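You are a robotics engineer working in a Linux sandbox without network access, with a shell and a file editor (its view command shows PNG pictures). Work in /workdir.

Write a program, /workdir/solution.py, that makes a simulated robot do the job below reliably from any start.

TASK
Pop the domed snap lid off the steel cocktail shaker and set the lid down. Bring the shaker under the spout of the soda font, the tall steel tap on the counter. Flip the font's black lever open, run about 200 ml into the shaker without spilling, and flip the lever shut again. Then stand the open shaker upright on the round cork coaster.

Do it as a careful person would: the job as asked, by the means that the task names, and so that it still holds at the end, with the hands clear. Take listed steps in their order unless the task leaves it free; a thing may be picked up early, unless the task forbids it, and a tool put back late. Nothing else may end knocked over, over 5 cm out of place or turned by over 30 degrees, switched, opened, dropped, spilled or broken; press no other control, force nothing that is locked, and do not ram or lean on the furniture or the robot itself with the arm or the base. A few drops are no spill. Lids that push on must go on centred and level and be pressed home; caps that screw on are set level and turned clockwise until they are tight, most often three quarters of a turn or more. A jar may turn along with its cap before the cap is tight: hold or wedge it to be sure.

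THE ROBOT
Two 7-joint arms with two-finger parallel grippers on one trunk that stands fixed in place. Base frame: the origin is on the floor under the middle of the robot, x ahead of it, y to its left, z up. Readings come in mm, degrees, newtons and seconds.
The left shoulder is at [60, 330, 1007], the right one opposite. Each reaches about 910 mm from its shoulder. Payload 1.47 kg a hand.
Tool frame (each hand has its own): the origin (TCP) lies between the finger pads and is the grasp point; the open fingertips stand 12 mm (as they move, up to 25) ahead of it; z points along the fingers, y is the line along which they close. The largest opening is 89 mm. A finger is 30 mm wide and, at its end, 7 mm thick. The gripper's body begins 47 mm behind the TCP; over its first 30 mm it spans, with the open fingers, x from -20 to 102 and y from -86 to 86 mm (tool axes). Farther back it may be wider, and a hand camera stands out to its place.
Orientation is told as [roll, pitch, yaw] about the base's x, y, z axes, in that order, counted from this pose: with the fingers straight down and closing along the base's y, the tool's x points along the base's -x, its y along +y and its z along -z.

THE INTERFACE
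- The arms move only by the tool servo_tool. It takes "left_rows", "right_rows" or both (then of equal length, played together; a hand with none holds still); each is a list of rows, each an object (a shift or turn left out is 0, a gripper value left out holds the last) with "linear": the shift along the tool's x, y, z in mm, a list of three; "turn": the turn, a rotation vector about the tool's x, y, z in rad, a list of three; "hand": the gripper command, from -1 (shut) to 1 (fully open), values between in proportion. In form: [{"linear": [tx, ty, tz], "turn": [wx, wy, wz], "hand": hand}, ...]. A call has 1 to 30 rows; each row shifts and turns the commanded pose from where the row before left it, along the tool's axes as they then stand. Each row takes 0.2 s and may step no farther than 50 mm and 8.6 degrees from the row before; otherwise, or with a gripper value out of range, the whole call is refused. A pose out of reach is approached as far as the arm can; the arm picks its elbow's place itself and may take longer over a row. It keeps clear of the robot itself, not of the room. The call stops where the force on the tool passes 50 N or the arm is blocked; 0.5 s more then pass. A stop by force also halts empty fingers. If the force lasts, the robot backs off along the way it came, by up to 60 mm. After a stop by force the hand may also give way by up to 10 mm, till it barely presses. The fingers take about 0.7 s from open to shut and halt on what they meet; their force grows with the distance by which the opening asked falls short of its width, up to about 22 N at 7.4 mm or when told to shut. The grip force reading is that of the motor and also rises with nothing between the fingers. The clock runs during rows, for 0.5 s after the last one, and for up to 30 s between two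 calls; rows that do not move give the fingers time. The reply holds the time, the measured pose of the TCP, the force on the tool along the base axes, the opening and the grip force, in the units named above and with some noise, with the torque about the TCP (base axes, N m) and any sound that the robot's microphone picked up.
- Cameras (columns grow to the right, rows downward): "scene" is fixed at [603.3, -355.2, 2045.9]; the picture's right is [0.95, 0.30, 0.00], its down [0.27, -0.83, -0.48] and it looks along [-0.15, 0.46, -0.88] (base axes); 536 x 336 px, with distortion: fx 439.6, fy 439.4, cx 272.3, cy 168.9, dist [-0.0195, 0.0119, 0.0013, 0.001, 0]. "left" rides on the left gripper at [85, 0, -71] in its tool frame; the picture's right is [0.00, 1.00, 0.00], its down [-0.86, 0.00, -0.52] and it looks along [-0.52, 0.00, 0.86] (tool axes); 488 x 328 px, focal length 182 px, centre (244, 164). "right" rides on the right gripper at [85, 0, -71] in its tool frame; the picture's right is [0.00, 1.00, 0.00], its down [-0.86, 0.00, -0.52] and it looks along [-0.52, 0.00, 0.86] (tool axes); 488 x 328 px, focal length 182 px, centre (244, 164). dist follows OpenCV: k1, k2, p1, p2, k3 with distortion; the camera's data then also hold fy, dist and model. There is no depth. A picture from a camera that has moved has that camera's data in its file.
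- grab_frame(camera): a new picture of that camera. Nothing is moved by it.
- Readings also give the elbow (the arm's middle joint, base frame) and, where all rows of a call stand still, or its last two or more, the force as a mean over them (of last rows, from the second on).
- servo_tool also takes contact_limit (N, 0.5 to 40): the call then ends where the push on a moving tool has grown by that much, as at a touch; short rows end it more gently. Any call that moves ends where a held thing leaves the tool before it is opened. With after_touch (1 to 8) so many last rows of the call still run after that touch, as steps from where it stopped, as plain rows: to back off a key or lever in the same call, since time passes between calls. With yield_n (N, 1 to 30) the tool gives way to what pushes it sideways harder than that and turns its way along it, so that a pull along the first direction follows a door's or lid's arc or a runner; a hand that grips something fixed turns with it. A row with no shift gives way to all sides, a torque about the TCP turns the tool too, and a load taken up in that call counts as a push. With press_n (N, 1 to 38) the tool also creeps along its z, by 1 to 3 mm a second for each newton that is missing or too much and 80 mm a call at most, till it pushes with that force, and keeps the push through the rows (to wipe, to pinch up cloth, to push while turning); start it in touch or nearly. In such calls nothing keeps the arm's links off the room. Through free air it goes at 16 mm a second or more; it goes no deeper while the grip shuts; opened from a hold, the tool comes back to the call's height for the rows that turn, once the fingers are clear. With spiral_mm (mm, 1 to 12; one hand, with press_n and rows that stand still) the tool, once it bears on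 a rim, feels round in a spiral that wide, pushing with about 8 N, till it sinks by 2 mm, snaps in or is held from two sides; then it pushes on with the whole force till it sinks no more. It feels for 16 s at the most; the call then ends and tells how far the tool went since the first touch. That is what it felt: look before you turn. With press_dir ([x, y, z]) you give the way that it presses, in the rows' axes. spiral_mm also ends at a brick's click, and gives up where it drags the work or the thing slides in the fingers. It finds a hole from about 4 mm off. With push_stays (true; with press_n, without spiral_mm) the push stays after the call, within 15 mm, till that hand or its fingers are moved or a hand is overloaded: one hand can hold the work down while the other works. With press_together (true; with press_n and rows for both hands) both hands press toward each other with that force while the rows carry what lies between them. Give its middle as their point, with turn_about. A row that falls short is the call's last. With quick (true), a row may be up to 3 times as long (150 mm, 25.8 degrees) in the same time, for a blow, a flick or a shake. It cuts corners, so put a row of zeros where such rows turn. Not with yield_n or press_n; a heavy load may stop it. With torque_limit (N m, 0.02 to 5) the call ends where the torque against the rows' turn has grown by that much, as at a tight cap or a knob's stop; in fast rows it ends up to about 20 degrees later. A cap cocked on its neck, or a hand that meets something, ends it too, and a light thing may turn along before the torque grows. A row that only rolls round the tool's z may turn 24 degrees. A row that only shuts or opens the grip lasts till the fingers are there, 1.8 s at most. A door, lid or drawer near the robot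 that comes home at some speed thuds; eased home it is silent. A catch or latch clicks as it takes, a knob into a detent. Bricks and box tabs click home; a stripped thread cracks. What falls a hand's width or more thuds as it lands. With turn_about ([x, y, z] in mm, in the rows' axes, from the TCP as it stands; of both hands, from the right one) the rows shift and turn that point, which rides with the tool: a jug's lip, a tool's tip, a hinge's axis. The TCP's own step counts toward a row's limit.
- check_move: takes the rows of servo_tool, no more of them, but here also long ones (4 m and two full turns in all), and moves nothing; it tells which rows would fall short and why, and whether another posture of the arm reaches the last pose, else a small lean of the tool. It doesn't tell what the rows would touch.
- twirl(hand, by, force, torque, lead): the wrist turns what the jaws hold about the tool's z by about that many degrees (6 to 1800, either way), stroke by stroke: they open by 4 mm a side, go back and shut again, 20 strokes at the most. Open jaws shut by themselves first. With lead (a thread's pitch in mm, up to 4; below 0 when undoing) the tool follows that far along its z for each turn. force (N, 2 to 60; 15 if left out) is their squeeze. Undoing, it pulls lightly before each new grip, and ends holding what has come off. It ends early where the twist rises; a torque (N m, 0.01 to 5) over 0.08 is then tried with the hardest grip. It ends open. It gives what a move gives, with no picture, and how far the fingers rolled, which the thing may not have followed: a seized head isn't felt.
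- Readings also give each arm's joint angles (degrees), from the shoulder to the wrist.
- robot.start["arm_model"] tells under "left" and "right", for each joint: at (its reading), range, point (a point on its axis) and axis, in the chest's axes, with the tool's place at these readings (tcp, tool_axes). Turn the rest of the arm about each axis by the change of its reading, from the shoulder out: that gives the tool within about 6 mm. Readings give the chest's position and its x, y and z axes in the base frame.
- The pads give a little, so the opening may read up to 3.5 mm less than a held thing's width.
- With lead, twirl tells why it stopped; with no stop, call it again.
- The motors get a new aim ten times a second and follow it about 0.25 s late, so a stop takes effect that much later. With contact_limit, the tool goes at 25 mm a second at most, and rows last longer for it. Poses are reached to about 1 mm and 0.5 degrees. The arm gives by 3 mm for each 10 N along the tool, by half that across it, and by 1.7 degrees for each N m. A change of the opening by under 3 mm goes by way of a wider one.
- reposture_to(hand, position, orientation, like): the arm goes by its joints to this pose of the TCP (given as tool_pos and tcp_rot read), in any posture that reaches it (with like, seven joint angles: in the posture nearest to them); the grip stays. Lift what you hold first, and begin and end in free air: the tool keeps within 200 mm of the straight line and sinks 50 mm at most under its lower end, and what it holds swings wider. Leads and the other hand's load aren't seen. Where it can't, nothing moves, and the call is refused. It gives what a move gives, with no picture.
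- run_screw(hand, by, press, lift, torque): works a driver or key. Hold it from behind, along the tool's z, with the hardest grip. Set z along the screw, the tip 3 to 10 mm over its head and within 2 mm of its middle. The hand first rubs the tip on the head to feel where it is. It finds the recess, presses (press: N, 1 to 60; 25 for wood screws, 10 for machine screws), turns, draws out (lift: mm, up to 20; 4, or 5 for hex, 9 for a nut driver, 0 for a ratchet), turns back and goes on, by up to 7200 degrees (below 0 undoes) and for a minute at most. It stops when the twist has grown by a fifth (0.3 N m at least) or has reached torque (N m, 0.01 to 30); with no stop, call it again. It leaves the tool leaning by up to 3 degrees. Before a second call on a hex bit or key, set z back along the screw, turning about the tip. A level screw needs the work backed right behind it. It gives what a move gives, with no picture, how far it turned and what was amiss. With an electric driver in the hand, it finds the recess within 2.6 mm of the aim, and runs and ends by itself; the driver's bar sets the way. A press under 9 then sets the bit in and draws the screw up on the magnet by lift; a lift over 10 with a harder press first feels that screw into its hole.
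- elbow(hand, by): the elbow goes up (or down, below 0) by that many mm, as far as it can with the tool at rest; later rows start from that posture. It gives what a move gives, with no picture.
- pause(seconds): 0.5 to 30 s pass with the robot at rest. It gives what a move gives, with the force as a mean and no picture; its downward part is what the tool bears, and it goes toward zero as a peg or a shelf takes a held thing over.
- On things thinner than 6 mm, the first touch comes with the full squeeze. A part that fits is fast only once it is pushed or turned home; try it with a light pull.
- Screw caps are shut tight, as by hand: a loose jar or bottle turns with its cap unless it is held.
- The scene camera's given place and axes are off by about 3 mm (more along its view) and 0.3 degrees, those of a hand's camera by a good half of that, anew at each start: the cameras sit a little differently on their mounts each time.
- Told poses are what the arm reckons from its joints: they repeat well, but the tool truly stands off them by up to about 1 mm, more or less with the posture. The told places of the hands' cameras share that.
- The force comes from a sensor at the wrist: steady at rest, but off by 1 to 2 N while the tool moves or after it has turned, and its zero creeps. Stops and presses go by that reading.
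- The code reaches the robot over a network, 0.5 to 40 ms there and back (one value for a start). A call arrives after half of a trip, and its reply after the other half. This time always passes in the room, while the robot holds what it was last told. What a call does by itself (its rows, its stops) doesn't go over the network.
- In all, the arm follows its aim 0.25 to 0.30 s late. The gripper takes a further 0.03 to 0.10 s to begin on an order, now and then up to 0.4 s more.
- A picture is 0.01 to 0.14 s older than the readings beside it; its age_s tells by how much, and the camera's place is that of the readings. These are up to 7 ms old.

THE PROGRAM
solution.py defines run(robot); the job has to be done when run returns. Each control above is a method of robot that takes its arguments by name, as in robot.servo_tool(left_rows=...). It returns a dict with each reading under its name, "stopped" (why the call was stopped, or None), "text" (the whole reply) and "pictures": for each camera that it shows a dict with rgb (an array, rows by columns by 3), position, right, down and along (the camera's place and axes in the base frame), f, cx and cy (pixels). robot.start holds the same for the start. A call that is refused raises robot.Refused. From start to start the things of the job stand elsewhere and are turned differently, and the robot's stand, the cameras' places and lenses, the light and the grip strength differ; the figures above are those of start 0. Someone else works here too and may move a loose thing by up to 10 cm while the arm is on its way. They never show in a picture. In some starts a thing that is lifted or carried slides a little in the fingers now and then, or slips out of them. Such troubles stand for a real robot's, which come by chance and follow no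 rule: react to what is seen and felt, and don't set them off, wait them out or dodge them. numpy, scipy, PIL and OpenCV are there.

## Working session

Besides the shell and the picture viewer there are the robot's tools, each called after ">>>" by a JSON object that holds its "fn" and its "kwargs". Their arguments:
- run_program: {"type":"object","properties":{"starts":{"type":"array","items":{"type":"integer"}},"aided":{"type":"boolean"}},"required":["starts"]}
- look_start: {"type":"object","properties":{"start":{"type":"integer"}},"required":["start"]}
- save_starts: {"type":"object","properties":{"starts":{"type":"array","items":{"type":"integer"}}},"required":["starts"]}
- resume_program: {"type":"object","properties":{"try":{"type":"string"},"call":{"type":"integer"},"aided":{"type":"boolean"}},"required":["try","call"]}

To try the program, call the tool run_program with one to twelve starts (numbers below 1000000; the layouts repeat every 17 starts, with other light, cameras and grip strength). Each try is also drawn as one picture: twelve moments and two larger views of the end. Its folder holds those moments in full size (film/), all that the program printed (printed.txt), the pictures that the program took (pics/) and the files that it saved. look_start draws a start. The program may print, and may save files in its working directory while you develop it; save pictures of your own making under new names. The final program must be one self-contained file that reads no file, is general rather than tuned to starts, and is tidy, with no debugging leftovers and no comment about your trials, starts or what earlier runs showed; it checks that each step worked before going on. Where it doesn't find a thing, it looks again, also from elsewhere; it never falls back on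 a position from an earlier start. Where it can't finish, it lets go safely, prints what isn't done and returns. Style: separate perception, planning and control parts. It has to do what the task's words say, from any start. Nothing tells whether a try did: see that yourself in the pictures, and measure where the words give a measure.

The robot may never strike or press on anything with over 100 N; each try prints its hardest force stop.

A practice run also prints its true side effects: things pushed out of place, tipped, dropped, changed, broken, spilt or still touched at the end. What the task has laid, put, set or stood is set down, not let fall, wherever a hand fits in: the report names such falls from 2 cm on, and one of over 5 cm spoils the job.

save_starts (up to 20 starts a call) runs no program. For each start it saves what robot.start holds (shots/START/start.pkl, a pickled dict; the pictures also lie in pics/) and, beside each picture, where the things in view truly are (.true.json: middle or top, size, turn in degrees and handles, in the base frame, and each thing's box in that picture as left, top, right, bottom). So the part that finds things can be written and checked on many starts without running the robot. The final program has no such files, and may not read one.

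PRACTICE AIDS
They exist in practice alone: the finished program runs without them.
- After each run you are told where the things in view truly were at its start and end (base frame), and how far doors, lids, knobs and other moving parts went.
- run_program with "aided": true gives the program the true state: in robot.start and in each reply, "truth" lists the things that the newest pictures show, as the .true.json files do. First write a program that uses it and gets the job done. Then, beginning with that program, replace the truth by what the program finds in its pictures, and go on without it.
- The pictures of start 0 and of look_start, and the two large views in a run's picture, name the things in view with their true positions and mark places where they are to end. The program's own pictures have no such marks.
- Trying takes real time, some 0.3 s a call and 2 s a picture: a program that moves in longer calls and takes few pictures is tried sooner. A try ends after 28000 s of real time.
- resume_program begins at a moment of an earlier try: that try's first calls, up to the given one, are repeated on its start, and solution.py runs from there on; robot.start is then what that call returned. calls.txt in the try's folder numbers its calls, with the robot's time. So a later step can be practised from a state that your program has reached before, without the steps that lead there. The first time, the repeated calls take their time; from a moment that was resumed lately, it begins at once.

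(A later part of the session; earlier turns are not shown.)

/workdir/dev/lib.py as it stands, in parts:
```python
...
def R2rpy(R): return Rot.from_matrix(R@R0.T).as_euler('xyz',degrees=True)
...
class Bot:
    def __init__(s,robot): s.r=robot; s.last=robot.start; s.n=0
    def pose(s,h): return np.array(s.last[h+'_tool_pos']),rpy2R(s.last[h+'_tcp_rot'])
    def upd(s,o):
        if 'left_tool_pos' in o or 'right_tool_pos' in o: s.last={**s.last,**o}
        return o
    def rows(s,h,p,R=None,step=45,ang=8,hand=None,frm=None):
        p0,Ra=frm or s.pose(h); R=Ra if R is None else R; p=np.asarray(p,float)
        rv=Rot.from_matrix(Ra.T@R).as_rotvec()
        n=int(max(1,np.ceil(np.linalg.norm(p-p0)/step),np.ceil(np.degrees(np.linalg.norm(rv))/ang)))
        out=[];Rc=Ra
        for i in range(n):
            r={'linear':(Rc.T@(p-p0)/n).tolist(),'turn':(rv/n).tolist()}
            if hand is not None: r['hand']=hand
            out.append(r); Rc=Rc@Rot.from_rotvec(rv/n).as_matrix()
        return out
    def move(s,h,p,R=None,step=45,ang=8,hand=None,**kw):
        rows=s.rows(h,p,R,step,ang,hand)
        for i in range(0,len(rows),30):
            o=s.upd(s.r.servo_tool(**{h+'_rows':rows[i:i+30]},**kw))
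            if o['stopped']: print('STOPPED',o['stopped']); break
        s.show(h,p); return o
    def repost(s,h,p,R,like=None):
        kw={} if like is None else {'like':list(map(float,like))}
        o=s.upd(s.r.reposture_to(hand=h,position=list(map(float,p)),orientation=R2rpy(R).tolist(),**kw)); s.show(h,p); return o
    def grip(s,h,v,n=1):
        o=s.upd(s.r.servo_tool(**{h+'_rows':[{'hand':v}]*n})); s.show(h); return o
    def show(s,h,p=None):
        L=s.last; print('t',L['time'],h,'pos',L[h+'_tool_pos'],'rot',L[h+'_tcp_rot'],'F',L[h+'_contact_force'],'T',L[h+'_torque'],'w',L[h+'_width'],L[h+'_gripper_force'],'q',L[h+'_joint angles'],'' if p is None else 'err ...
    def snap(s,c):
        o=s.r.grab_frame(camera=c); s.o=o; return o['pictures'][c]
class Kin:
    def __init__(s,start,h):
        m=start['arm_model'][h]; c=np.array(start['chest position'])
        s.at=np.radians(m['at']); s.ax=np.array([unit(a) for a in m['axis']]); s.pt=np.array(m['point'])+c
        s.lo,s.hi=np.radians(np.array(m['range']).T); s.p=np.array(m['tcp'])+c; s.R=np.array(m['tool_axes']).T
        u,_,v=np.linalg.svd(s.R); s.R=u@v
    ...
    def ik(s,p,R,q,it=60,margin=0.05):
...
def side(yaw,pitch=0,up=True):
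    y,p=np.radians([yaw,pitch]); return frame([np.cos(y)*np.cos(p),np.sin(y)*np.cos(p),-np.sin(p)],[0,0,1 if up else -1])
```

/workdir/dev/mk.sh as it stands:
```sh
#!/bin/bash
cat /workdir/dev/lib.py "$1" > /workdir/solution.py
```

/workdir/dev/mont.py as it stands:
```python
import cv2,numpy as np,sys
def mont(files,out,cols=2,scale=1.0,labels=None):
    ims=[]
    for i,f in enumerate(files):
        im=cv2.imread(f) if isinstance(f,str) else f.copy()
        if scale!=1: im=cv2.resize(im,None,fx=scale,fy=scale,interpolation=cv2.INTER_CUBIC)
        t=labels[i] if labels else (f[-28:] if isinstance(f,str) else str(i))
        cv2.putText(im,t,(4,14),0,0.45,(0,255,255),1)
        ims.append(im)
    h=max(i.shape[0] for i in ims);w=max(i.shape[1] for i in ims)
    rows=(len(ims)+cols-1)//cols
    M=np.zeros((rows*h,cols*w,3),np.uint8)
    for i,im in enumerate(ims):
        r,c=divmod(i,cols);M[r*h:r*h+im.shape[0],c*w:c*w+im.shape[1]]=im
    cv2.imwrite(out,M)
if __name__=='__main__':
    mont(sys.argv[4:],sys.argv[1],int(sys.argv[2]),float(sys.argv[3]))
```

View /workdir/view/a.png

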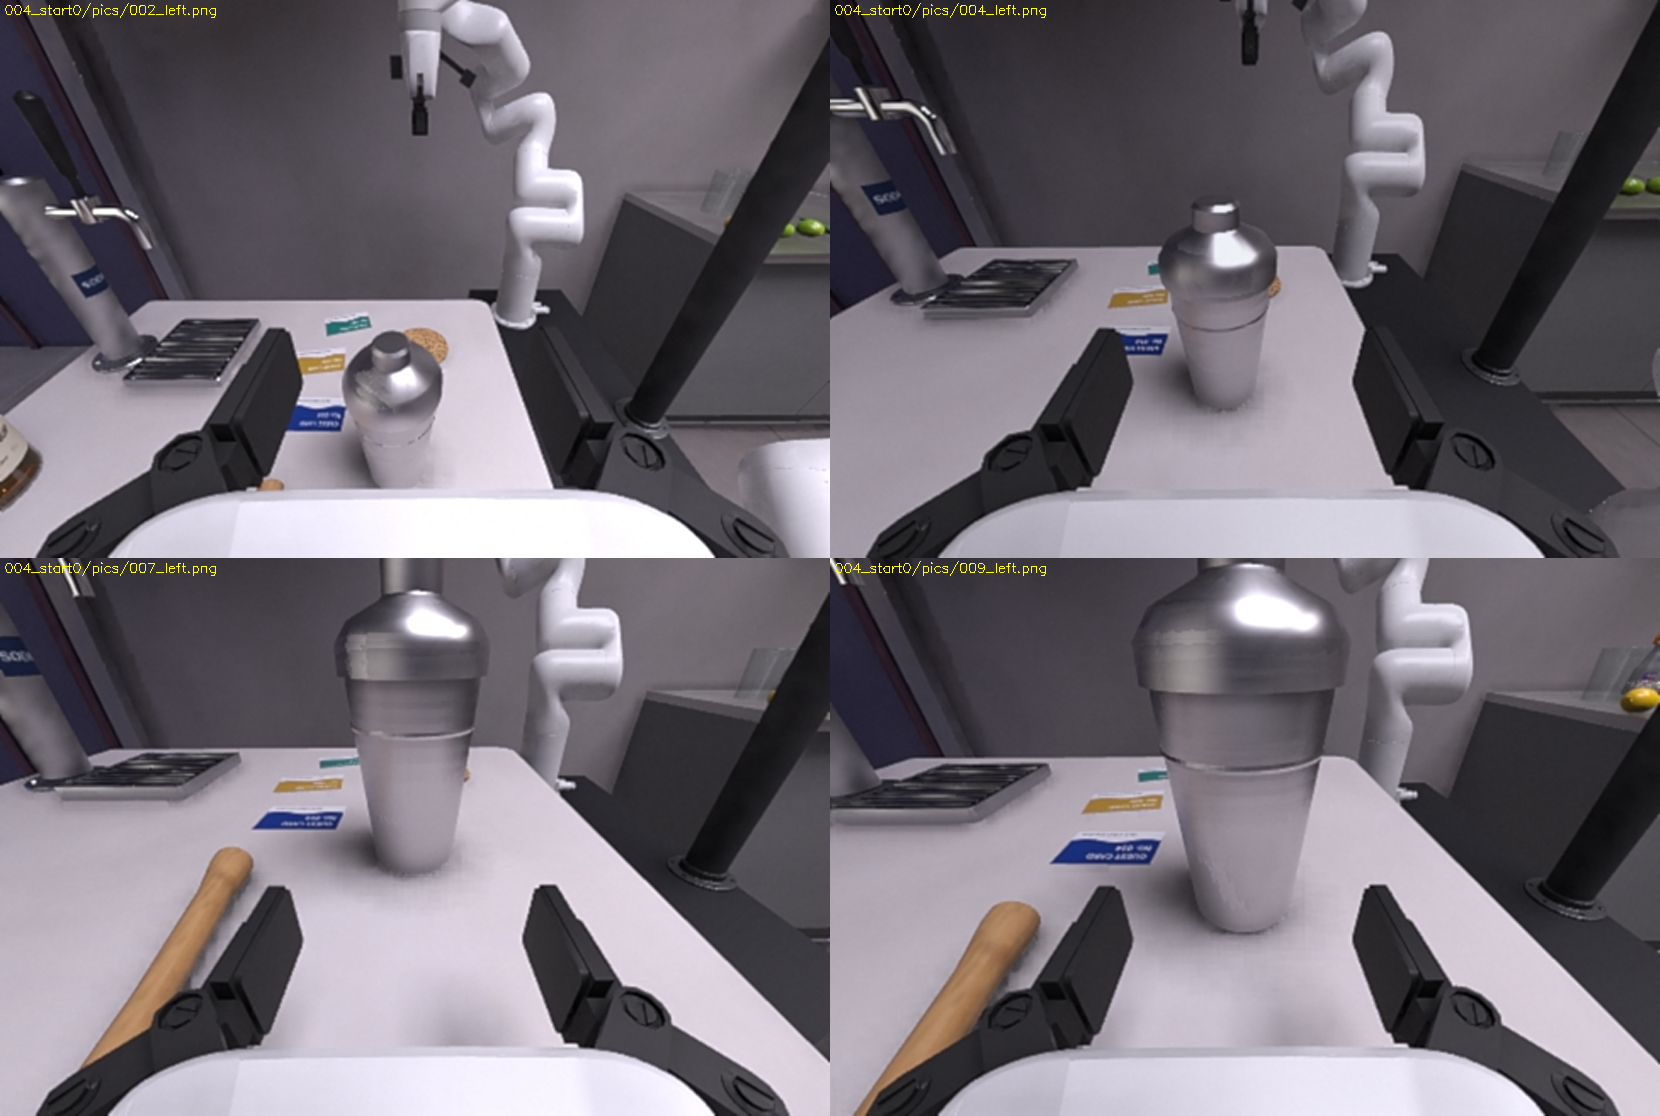

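View /workdir/view/b.png

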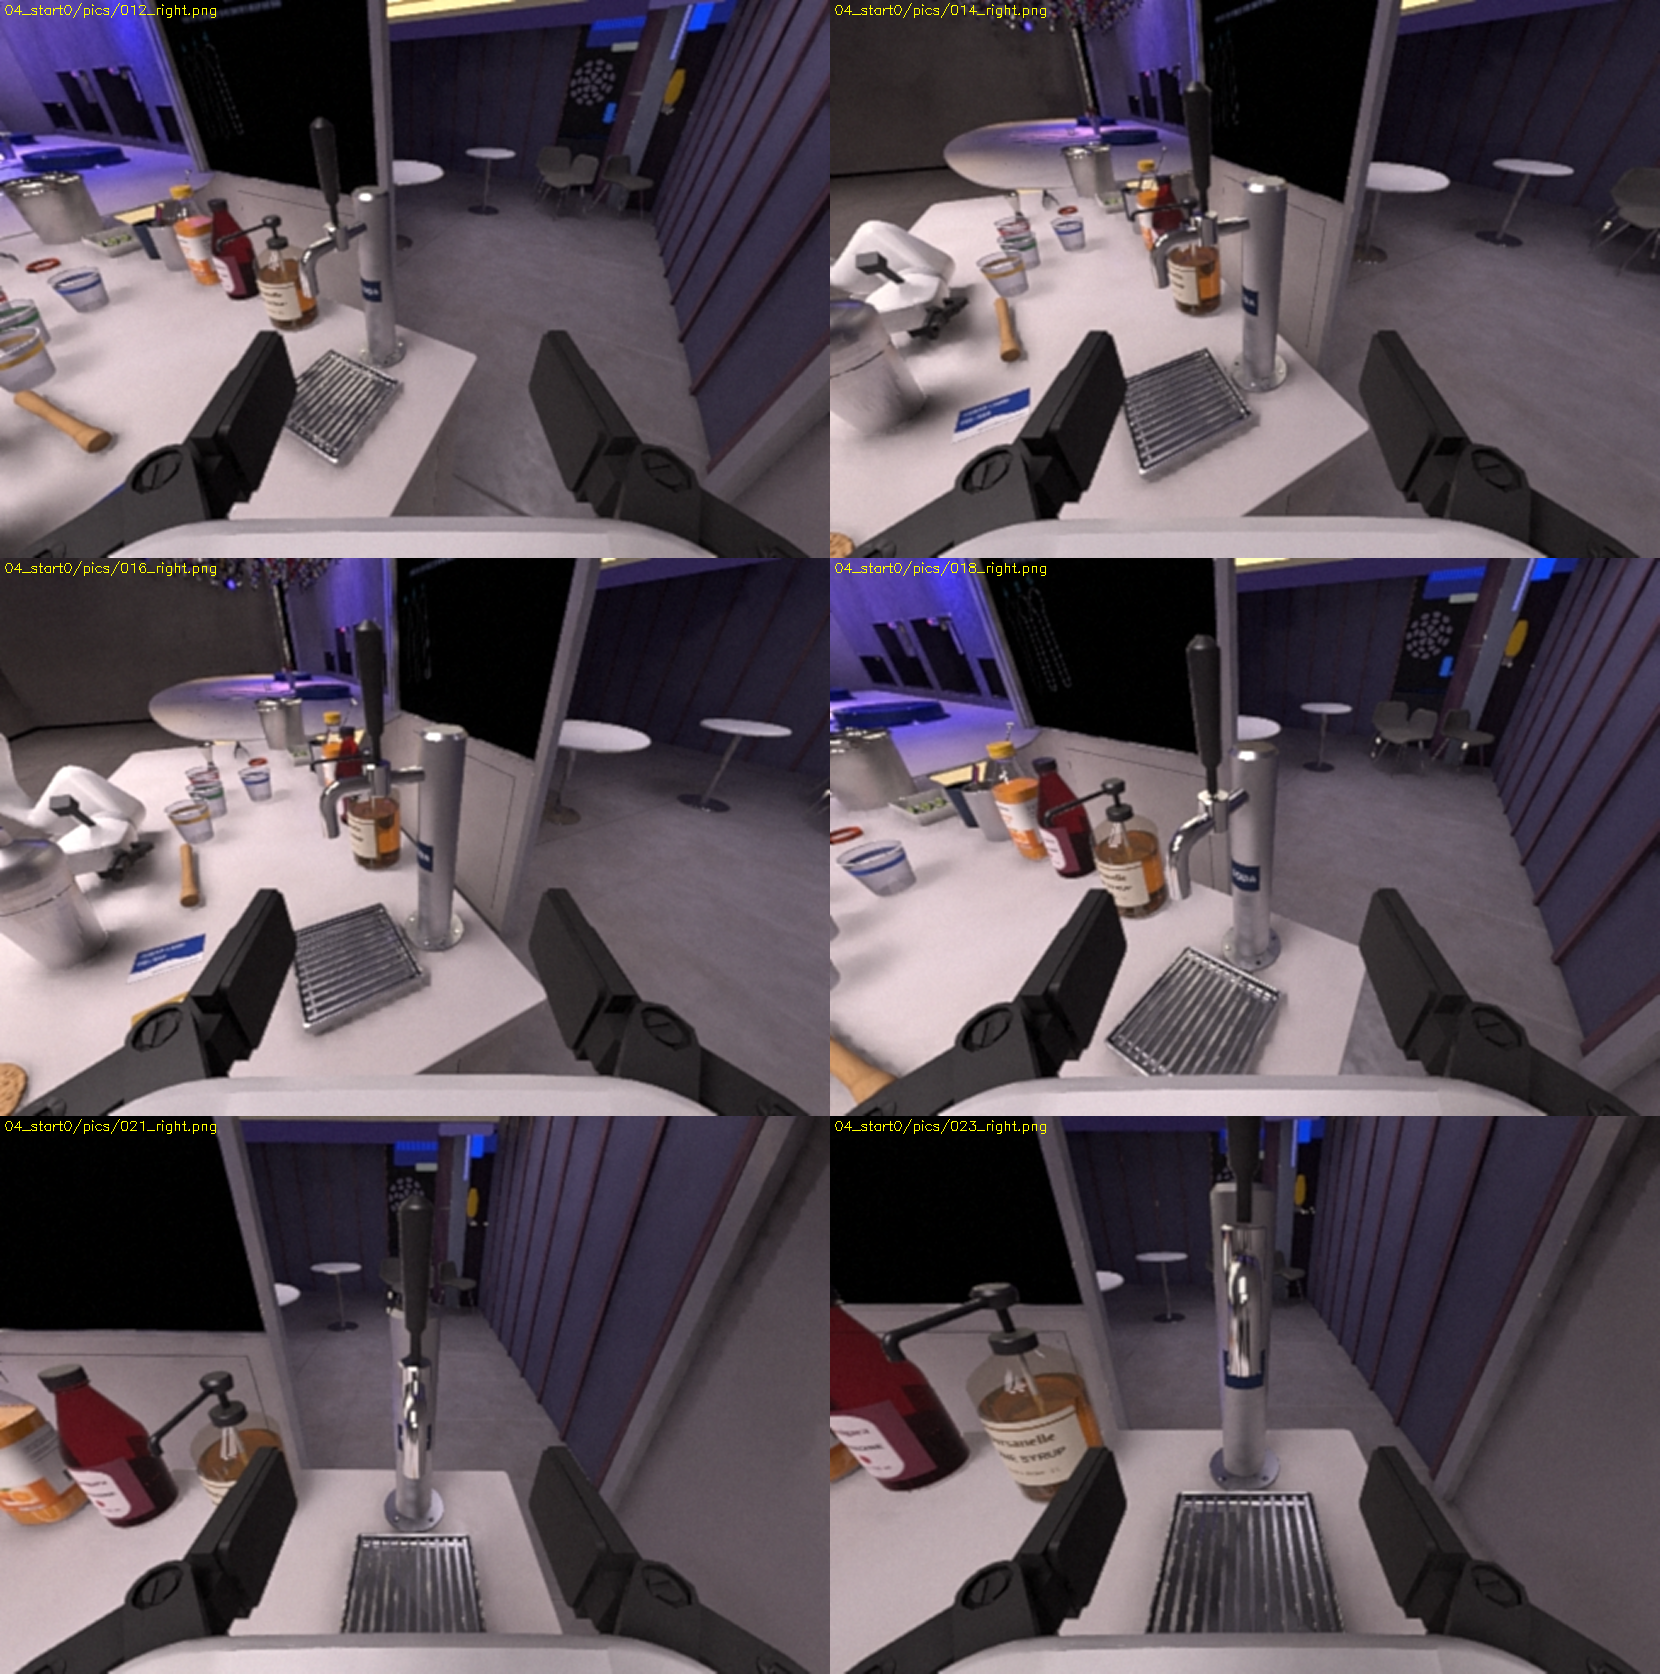

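```bash
cd /workdir/dev; cat > cam.py <<'E'
import json,cv2,numpy as np
def load(f):
    f=f.replace('.png','')
    d=json.load(open(f+'.json')); d={k:(np.array(v) if isinstance(v,list) else v) for k,v in d.items()}
    d['rgb']=cv2.imread(f+'.png')[:,:,::-1].copy(); return d
def proj(c,P):
    P=np.asarray(P,float)-c['position']; z=P@c['along']; x=P@c['right']/z; y=P@c['down']/z
    if 'dist' in c:
        k1,k2,p1,p2,k3=c['dist']; r=x*x+y*y; g=1+r*(k1+r*(k2+r*k3))
        x,y=x*g+2*p1*x*y+p2*(r+2*x*x),y*g+p1*(r+2*y*y)+2*p2*x*y
    return np.stack([c['cx']+c['f']*x,c['cy']+c.get('fy',c['f'])*y],-1)
def rect(c,o,u,v,ur,vr,s,off=0.5):
    U,V=np.meshgrid(np.arange(ur[0],ur[1],1/s),np.arange(vr[1],vr[0],-1/s))
    P=np.array(o,float)+U[...,None]*np.array(u,float)+V[...,None]*np.array(v,float)
    q=(proj(c,P)-off).astype(np.float32)
    return cv2.remap(c['rgb'][:,:,::-1],q[...,0],q[...,1],cv2.INTER_CUBIC)
def grid(im,ur,vr,s,step=10,lab=20):
    im=im.copy(); ov=im.copy()
    for u in range(int(np.ceil(ur[0]/step))*step,int(ur[1]),step):
        x=int((u-ur[0])*s); cv2.line(ov,(x,0),(x,im.shape[0]),(0,255,0),1)
        if u%lab==0: cv2.putText(im,str(u),(x+1,im.shape[0]-4),0,0.35,(0,255,255));cv2.putText(ov,str(u),(x+1,im.shape[0]-4),0,0.35,(0,255,255))
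    for v in range(int(np.ceil(vr[0]/step))*step,int(vr[1]),step):
        y=int((vr[1]-v)*s); cv2.line(ov,(0,y),(im.shape[1],y),(0,255,0),1)
        if v%lab==0: cv2.putText(im,str(v),(1,y-1),0,0.35,(0,255,255));cv2.putText(ov,str(v),(1,y-1),0,0.35,(0,255,255))
    return cv2.addWeighted(im,0.8,ov,0.2,0)
E
python3 -c "
from cam import *
from mont import mont
P='../runs/004_start0/pics/'
ims=[]
for f in ['004_left','007_left','009_left']:
    c=load(P+f); ur=(-70,70);vr=(870,1120)
    ims.append(grid(rect(c,[360,170,0],[-1,0,0],[0,0,1],ur,vr,4),ur,vr,4))
mont(ims,'../view/a.png',3)
ims=[]
for f in ['002_left','004_left','016_right']:
    c=load(P+f); ur=(680,880);vr=(890,1330)
    ims.append(grid(rect(c,[0,-20,0],[1,0,0],[0,0,1],ur,vr,2.7),ur,vr,2.7))
mont(ims,'../view/b.png',3)
"
```

```text
(no output)
```

View /workdir/view/a.png

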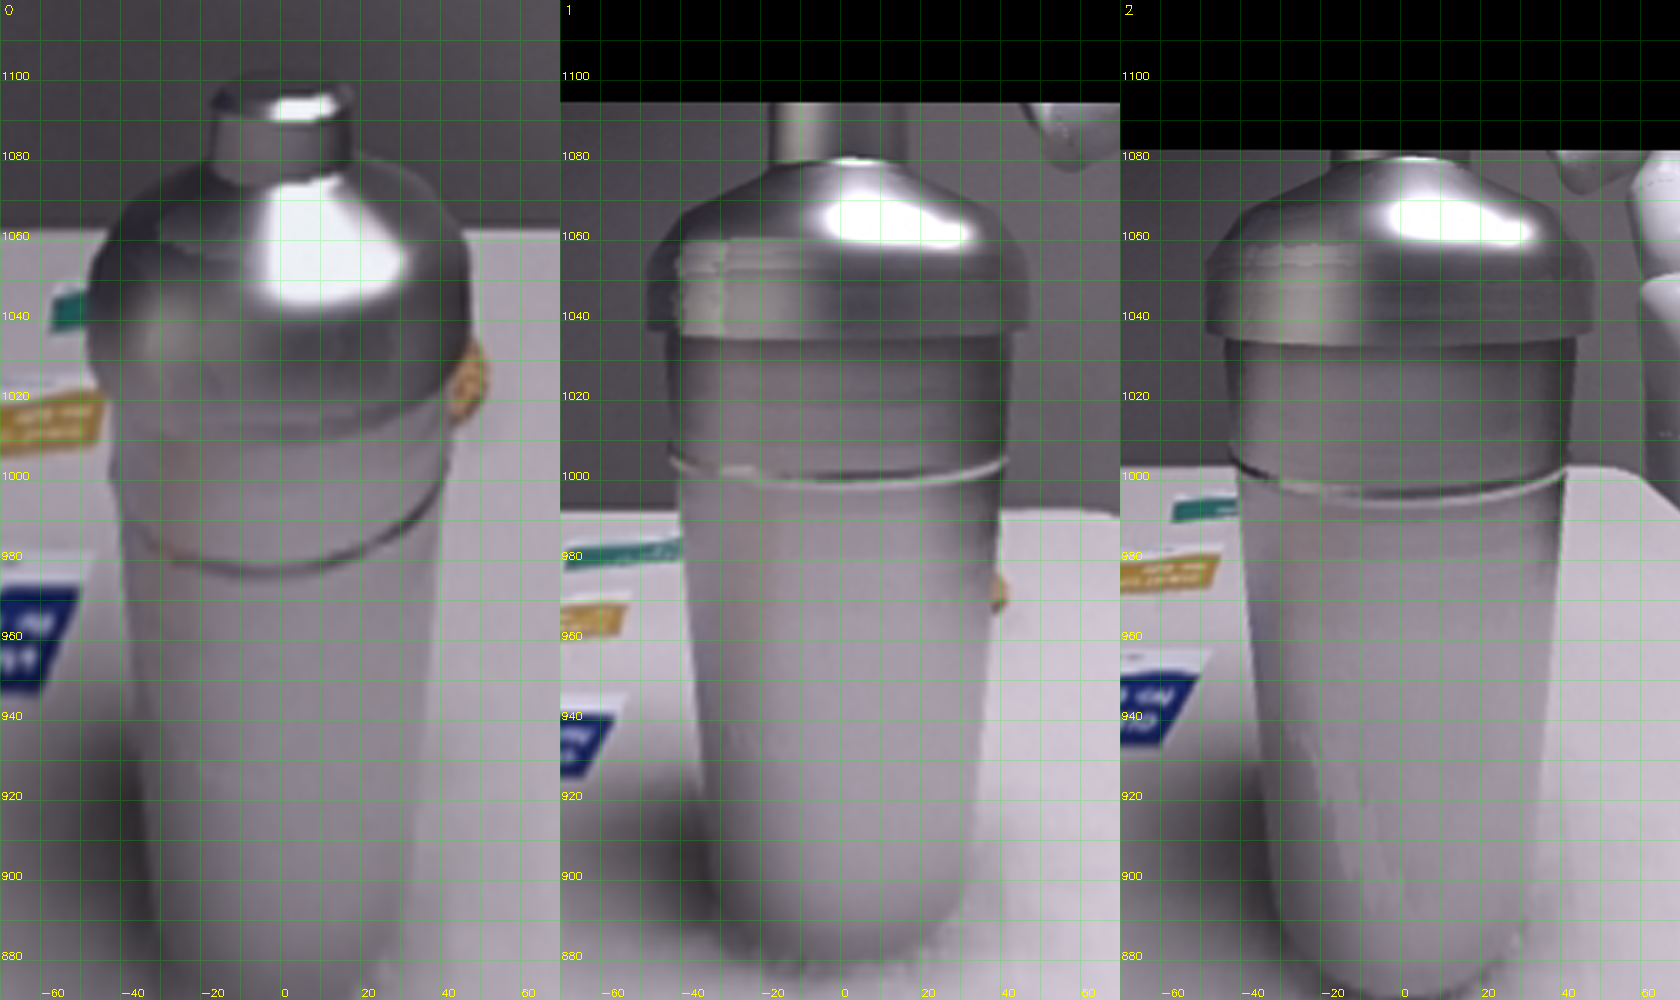

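View /workdir/view/b.png

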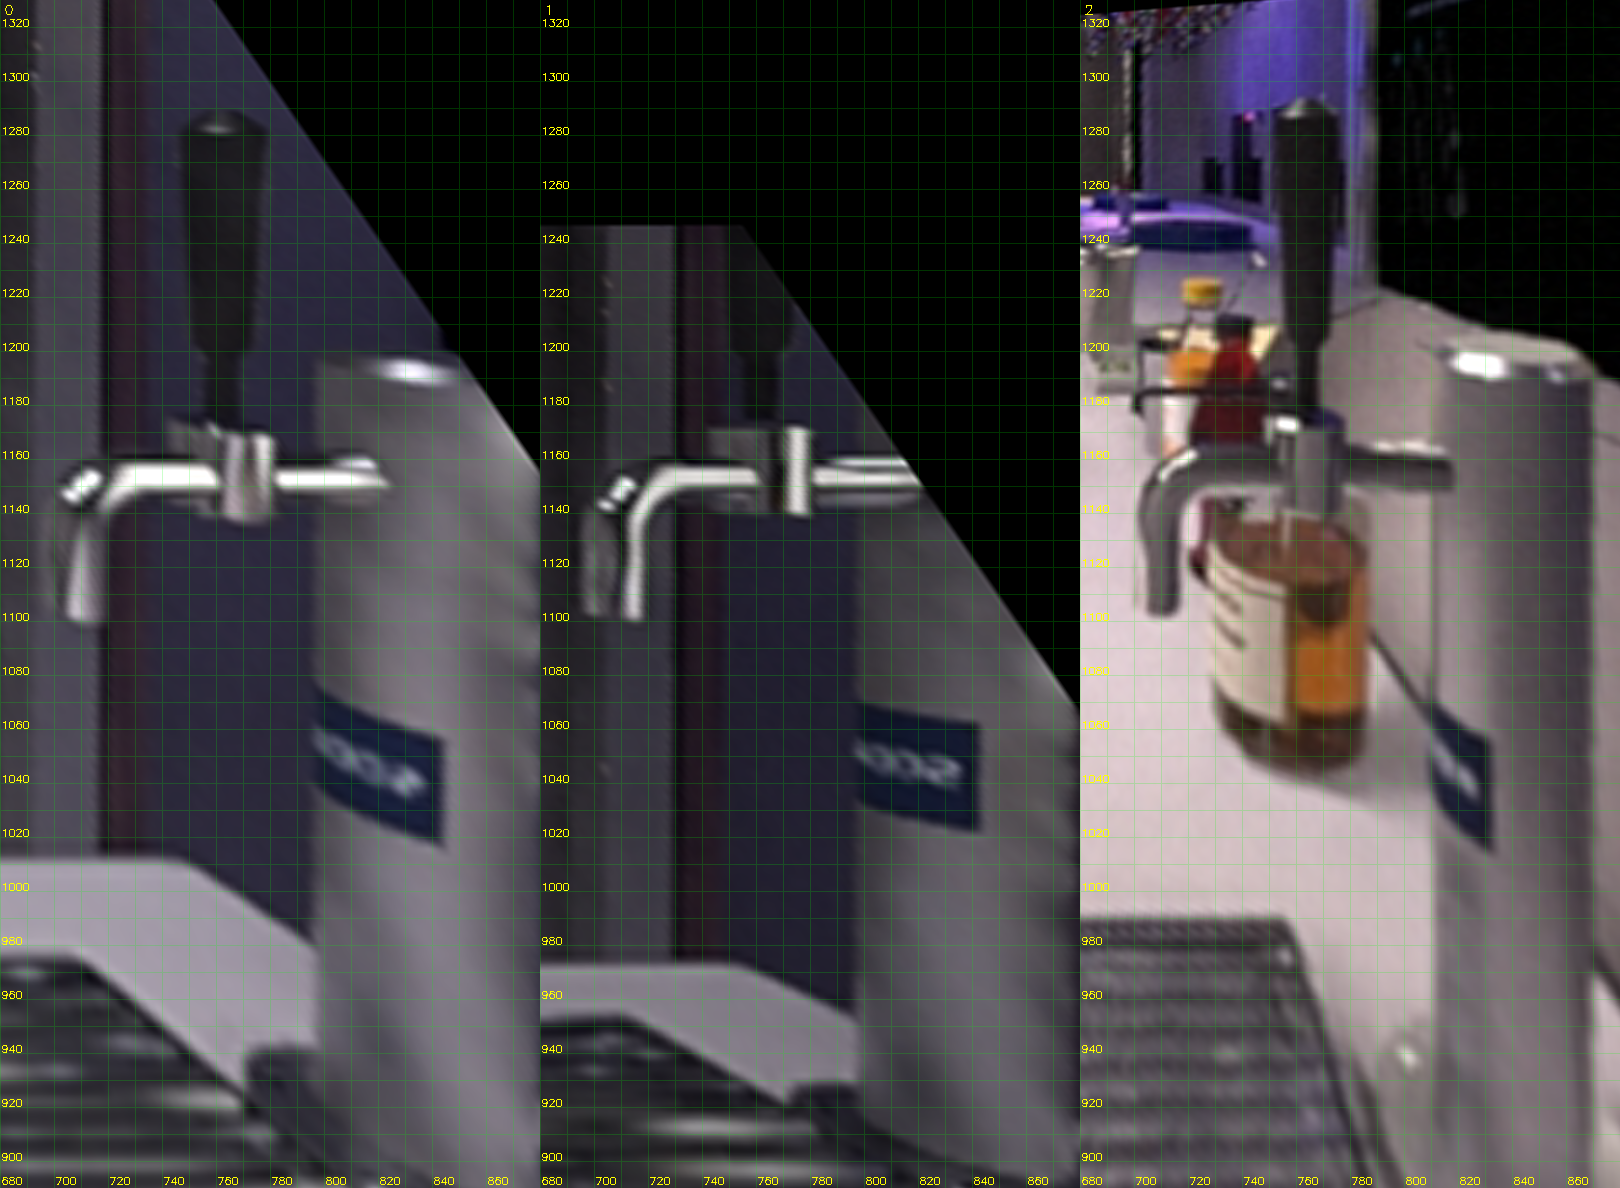

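```bash
cd /workdir; cat >> dev/lib.py <<'E'
import warnings; warnings.simplefilter('ignore')
def goq(b,h,p,R,seed):
    k=Kin(b.r.start,h); q,e=k.ik(np.array(p,float),R,np.radians(seed)); print('plan',np.degrees(q).round(),e)
    return b.repost(h,p,R,np.degrees(q))
def weigh(b,s=1.0,tag=''):
    o=b.upd(b.r.pause(seconds=s)); print('  W',tag,o['time'],o.get('left_mean force'),o['left_torque'],o.get('right_mean force'),[l for l in o['text'].split('\n') if 'sound' in l or 'hear' in l or 'micro' in l]); return o
def extra(o):
    known=('time','left_','right_','chest')
    return [l for l in o['text'].split('\n') if not l.startswith(known)]
E
cat > dev/e3.py <<'E'
def run(robot):
    b=Bot(robot)
    S=np.array([360,170,900.])
    goq(b,'left',S+[0,130,250],side(-90),[70,10,-80,140,75,90,-140])
    b.move('left',S+[0,130,68]); weigh(b,1,'empty')
    b.move('left',S+[0,4,68],step=20); weigh(b,1,'empty')
    b.grip('left',-1); weigh(b,1,'grip'); b.snap('left')
    R=side(55,55)
    goq(b,'right',S+[-20,-30,300],R,[56,24,-10,75,4,60,40]); b.snap('right')
    b.move('right',S+[0,0,240],R); b.snap('right')
    b.move('right',S+[0,0,193]-R[:,2]*10,R,step=15);b.snap('left'); b.snap('right'); weigh(b,1,'pre')
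    b.grip('right',-1); weigh(b,1,'grip'); b.snap('scene')
    for i in range(14):
        p,_=b.pose('right')
        o=b.upd(robot.servo_tool(right_rows=[{'linear':(R.T@[0,0,1.]).tolist()}]*2)); print(i,o['right_tool_pos'],o['right_contact_force'],o['left_tool_pos'],o['left_contact_force'],o['right_width'],o['left_width'],extra(o))
    b.snap('left'); b.snap('right'); weigh(b,1,'off')
E
dev/mk.sh dev/e3.py
```

```text
(no output)
```

>>> {"fn": "run_program", "kwargs": {"starts": [0], "aided": true}}

```text
start 0: the program ran to its end; ended at 40 s after 36 calls; force stops 0; side effects: shaker is still touched; shaker/cap is still touched; picture: runs/005_start0/film.png
truly, at the start (base frame, mm): cocktail shaker middle [360.0, 170.0, 975.0], turned -90.0 degrees; coaster middle [330.0, -30.0, 903.0], turned -90.0 degrees; shaker lid middle [360.0, 170.0, 1069.0], turned -90.0 degrees; guest card middle [470.0, -100.0, 900.0], turned 17.0 degrees
truly, at the end (base frame, mm): cocktail shaker middle [360.0, 170.0, 975.0], turned -90.0 degrees; coaster middle [330.0, -30.0, 903.0], turned -90.0 degrees; shaker lid middle [360.0, 170.0, 1089.0], turned -90.0 degrees; guest card middle [480.0, 100.0, 900.0], turned -1.0 degrees; muddler middle [485.0, 300.0, 914.0], turned -82.0 degrees; guest card middle [500.0, 0.0, 900.0], turned 8.0 degrees; guest card middle [470.0, -100.0, 900.0], turned 17.0 degrees; yellow-banded cup middle [490.0, 450.0, 941.0], turned -90.0 degrees; drip tray grate middle [710.0, -20.0, 911.0], turned -90.0 degrees; soda font drip tray middle [710.0, -20.0, 909.0], turned -90.0 degrees; green-banded cup middle [515.0, 570.0, 941.0], turned -90.0 degrees
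 7.9] T [-0.2, 0.12, 0.02] w 36.0 21.0 q [65.2, -5.4, -5.1, 114.4, -6.2, 36.0, 9.1] 
  W grip 23.6 [0.04, 1.29, 1.65] [0.39, 0.02, 0.2] [0.1, -1.4, 7.89] []
0 [356.2, 166.0, 1106.7] [0.3, -1.0, 5.7] [359.5, 174.8, 967.3] [0.2, 1.3, 1.5] 36.0 75.7 ["right joints allow a turn about the tool's z of: [160.0, -180.0]"]
1 [356.2, 166.0, 1106.7] [0.8, -0.3, 3.7] [359.5, 174.8, 967.3] [-0.6, 1.1, 1.8] 36.0 75.7 ["right joints allow a turn about the tool's z of: [160.0, -180.0]"]
2 [356.1, 165.9, 1106.7] [0.9, -0.1, 2.2] [359.4, 174.6, 967.3] [-1.0, 0.4, 1.9] 36.0 75.7 ["right joints allow a turn about the tool's z of: [160.0, -180.0]"]
3 [356.4, 166.2, 1107.2] [0.5, -0.4, -0.9] [359.4, 174.5, 967.7] [-0.7, 0.1, 1.9] 36.0 75.7 ["right joints allow a turn about the tool's z of: [160.0, -180.0]"]
4 [356.5, 166.6, 1108.0] [0.5, -0.1, -5.0] [359.5, 174.4, 967.9] [-0.7, -0.1, 4.5] 36.0 75.7 ["right joints allow a turn about the tool's z of: [160.0, -180.0]"]
5 [356.5, 166.7, 1110.2] [1.2, 0.2, -0.2] [359.4, 174.4, 967.3] [-1.8, -0.6, 1.7] 36.0 75.7 ["right joints allow a turn about the tool's z of: [160.0, -180.0]", 'heard: pop']
6 [356.8, 166.3, 1113.1] [1.2, 0.0, -0.3] [359.5, 174.4, 967.3] [-1.7, -0.6, 1.6] 36.0 75.7 ["right joints allow a turn about the tool's z of: [160.0, -180.0]"]
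7 [356.4, 166.3, 1115.1] [1.3, 0.0, -0.3] [359.5, 174.4, 967.3] [-1.4, -0.4, 1.6] 36.0 75.7 ["right joints allow a turn about the tool's z of: [160.0, -180.0]"]
8 [356.8, 166.2, 1116.9] [1.3, 0.2, -0.3] [359.5, 174.4, 967.3] [-1.5, -0.3, 1.8] 36.0 75.7 ["right joints allow a turn about the tool's z of: [160.0, -180.0]"]
9 [356.8, 166.2, 1118.8] [1.3, 0.3, -0.2] [359.5, 174.5, 967.3] [-1.4, -0.1, 1.7] 36.0 75.7 ["right joints allow a turn about the tool's z of: [160.0, -180.0]"]
10 [356.7, 166.6, 1120.6] [1.3, 0.3, 0.2] [359.5, 174.5, 967.3] [-1.4, -0.2, 1.6] 36.0 75.7 ["right joints allow a turn about the tool's z of: [160.0, -180.0]"]
11 [356.6, 166.0, 1122.8] [1.3, 0.3, -0.1] [359.5, 174.5, 967.3] [-1.5, -0.2, 1.5] 36.0 75.7 ["right joints allow a turn about the tool's z of: [160.0, -180.0]"]
12 [356.6, 166.1, 1124.6] [1.3, 0.2, -0.3] [359.5, 174.5, 967.3] [-1.5, -0.3, 1.6] 36.0 75.7 ["right joints allow a turn about the tool's z of: [170.0, -180.0]"]
13 [356.5, 166.1, 1126.8] [1.6, 0.2, -0.2] [359.5, 174.5, 967.3] [-1.4, -0.2, 1.6] 36.0 75.7 ["right joints allow a turn about the tool's z of: [170.0, -180.0]"]
  W off 40.1 [-1.45, -0.21, 1.6] [0.26, 0.03, 0.21] [1.36, 0.17, -0.03] []
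```

```bash
cd /workdir; P=runs/005_start0/pics; head -20 runs/005_start0/printed.txt; python3 dev/mont.py view/a.png 3 1.1 $(ls $P/*.png | tail -8)
```

```text
plan [  70.   25. -122.  131.   72.  145. -137.] 0.07730787619679756
t 3.2 left pos [359.6, 299.7, 1149.7] rot [-53.8, 90.0, 36.4] F [-1.1, -0.5, 1.6] T [0.24, 0.02, 0.16] w 88.8 0.0 q [69.5, 26.1, -121.9, 130.8, 72.0, 146.0, -137.6] err 0.6
t 4.7 left pos [360.8, 299.9, 968.9] rot [-148.6, 89.8, -58.7] F [-1.4, -0.6, 2.0] T [0.28, 0.02, 0.2] w 88.8 0.1 q [72.5, -25.0, -109.5, 141.3, 45.7, 92.7, -142.9] err 1.2
  W empty 6.3 [-1.16, -0.11, 1.43] [0.22, 0.02, 0.18] [0.13, -0.33, 0.32] []
t 8.2 left pos [359.5, 174.3, 967.4] rot [-31.0, 90.0, 59.0] F [-1.4, 0.0, 1.5] T [0.24, 0.03, 0.21] w 88.8 0.2 q [68.6, -15.3, -86.5, 153.2, 67.0, 85.4, -149.0] err 0.8
  W empty 9.7 [-1.17, -0.3, 1.59] [0.24, 0.02, 0.15] [0.13, -0.07, 0.28] []
t 11.2 left pos [359.5, 174.4, 967.5] rot [-17.7, 90.0, 72.4] F [-1.2, -0.2, 1.5] T [0.23, 0.02, 0.17] w 75.7 21.8 q [68.3, -15.4, -86.2, 153.3, 67.1, 85.3, -148.9] 
  W grip 12.8 [-1.25, -0.12, 1.6] [0.21, 0.02, 0.19] [0.07, -0.01, 0.23] []
plan [ 65. -11.  -4. 105.  -5.  51.   8.] 0.004329458748713094
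t 16.4 right pos [340.4, 139.7, 1199.7] rot [-0.1, 35.1, -124.9] F [0.9, -0.1, 0.5] T [-0.08, 0.08, 0.03] w 88.8 0.0 q [66.8, -11.0, -5.9, 104.8, -5.4, 51.1, 7.6] err 0.6
t 17.4 right pos [359.8, 169.4, 1142.0] rot [-0.1, 35.1, -124.9] F [1.3, -0.2, 1.0] T [-0.09, 0.14, 0.07] w 88.8 0.1 q [65.8, -4.9, -5.9, 108.1, -4.7, 41.8, 7.3] err 2.1
t 18.6 right pos [356.8, 165.7, 1099.5] rot [-0.1, 35.0, -125.4] F [1.3, 0.3, 0.6] T [-0.13, 0.11, 0.04] w 88.8 0.1 q [65.2, -5.1, -5.3, 115.2, -5.9, 35.2, 9.0] err 1.7
  W pre 20.1 [-1.53, -0.18, 1.75] [0.27, 0.02, 0.21] [1.19, 0.14, 0.39] []
t 22.0 right pos [356.3, 165.9, 1106.7] rot [0.2, 35.2, -125.2] F [0.3, -1.0, 7.9] T [-0.2, 0.12, 0.02] w 36.0 21.0 q [65.2, -5.4, -5.1, 114.4, -6.2, 36.0, 9.1] 
  W grip 23.6 [0.04, 1.29, 1.65] [0.39, 0.02, 0.2] [0.1, -1.4, 7.89] []
0 [356.2, 166.0, 1106.7] [0.3, -1.0, 5.7] [359.5, 174.8, 967.3] [0.2, 1.3, 1.5] 36.0 75.7 ["right joints allow a turn about the tool's z of: [160.0, -180.0]"]
1 [356.2, 166.0, 1106.7] [0.8, -0.3, 3.7] [359.5, 174.8, 967.3] [-0.6, 1.1, 1.8] 36.0 75.7 ["right joints allow a turn about the tool's z of: [160.0, -180.0]"]
2 [356.1, 165.9, 1106.7] [0.9, -0.1, 2.2] [359.4, 174.6, 967.3] [-1.0, 0.4, 1.9] 36.0 75.7 ["right joints allow a turn about the tool's z of: [160.0, -180.0]"]
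3 [356.4, 166.2, 1107.2] [0.5, -0.4, -0.9] [359.4, 174.5, 967.7] [-0.7, 0.1, 1.9] 36.0 75.7 ["right joints allow a turn about the tool's z of: [160.0, -180.0]"]
4 [356.5, 166.6, 1108.0] [0.5, -0.1, -5.0] [359.5, 174.4, 967.9] [-0.7, -0.1, 4.5] 36.0 75.7 ["right joints allow a turn about the tool's z of: [160.0, -180.0]"]
```

View /workdir/view/a.png

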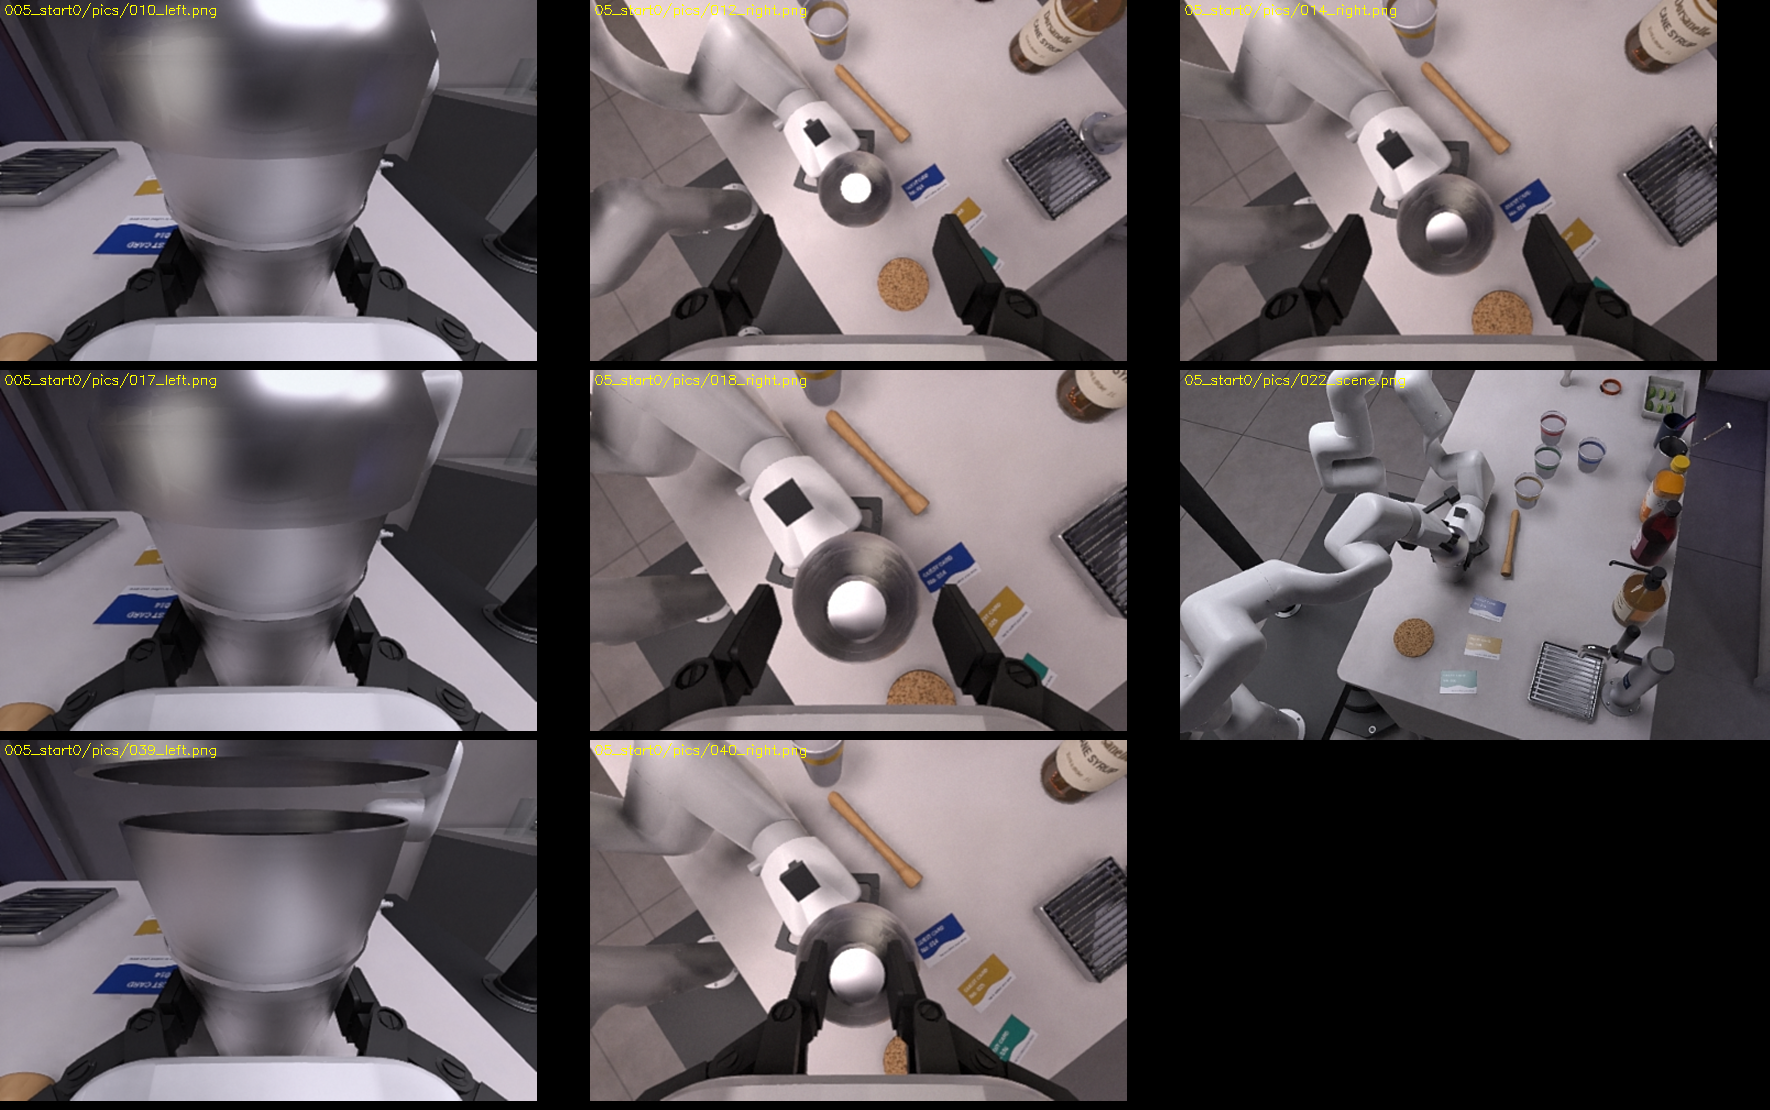

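```bash
cd /workdir; python3 - <<'E'
s=open('dev/lib.py').read()
s=s.replace("def __init__(s,robot): s.r=robot; s.last=robot.start; s.n=0","def __init__(s,robot): s.r=robot; s.last=robot.start; s.n=0; s.cmd={h:s.pose(h) for h in ('left','right')}")
s=s.replace("p0,Ra=frm or s.pose(h)","p0,Ra=frm or s.cmd[h]")
s=s.replace("""            if o['stopped']: print('STOPPED',o['stopped']); break
""","""            if o['stopped']: print('STOPPED',o['stopped']); break
        s.cmd[h]=(np.array(p,float),s.cmd[h][1] if R is None else R)
        if o['stopped'] or 'out of reach' in o['text']: s.cmd[h]=s.pose(h); print(extra(o))
""")
s=s.replace("orientation=R2rpy(R).tolist(),**kw)); s.show(h,p)","orientation=R2rpy(R).tolist(),**kw)); s.cmd[h]=(np.array(p,float),R); s.show(h,p)")
open('dev/lib.py','w').write(s)
E
cat > dev/e4.py <<'E'
def run(robot):
    b=Bot(robot)
    S=np.array([360,170,900.])
    goq(b,'left',S+[0,130,250],side(-90),[70,10,-80,140,75,90,-140])
    b.move('left',S+[0,130,68])
    b.move('left',S+[0,2,68],step=20)
    b.grip('left',-1); weigh(b,1,'grip')
    R=side(55,55)
    goq(b,'right',S+[-20,-30,300],R,[56,24,-10,75,4,60,40]); b.snap('right')
    b.move('right',S+[0,0,240],R)
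    b.move('right',S+[-3,-4,208],R,step=15); weigh(b,1,'pre')
    b.grip('right',-1); weigh(b,1,'grip')
    o=b.move('right',S+[-3,-4,238],R,step=4); print(extra(o)); weigh(b,1,'lid')
    b.move('right',S+[-3,-4,270],R,step=15)
    R2=side(25,55)
    b.move('right',[578,-80,1150],R2,step=30)
    b.move('right',[578,-80,990],R2,step=30); weigh(b,1,'lid')
    o=b.move('right',[578,-80,955],R2,step=3,contact_limit=3); print(extra(o)); weigh(b,1,'down'); b.snap('right')
    b.grip('right',0.6); b.move('right',[560,-100,1100],R2,step=30,hand=1);b.snap('right')
    b.move('left',S+[0,2,98],step=10); weigh(b,2,'lifted')
    b.move('left',[560,120,998],side(-65),step=25); weigh(b,1,'');b.snap('left')
    Rl=side(-55)
    b.move('left',np.array([710,-20,998])-2*Rl[:,2],Rl,step=20);b.snap('left')
    b.move('left',np.array([710,-20,992])-2*Rl[:,2],Rl,step=20); weigh(b,2,'under')
    Rr=side(15)
    goq(b,'right',np.array([765,-20,1260])-120*Rr[:,2],Rr,[56,34,-41,89,11,-24,11]); b.snap('right')
    b.move('right',np.array([765,-20,1260])-5*Rr[:,2],Rr,step=20); b.snap('right')
    b.grip('right',-1); weigh(b,2,'lever'); b.snap('right'); b.snap('scene')
E
dev/mk.sh dev/e4.py
```

```text
(no output)
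```

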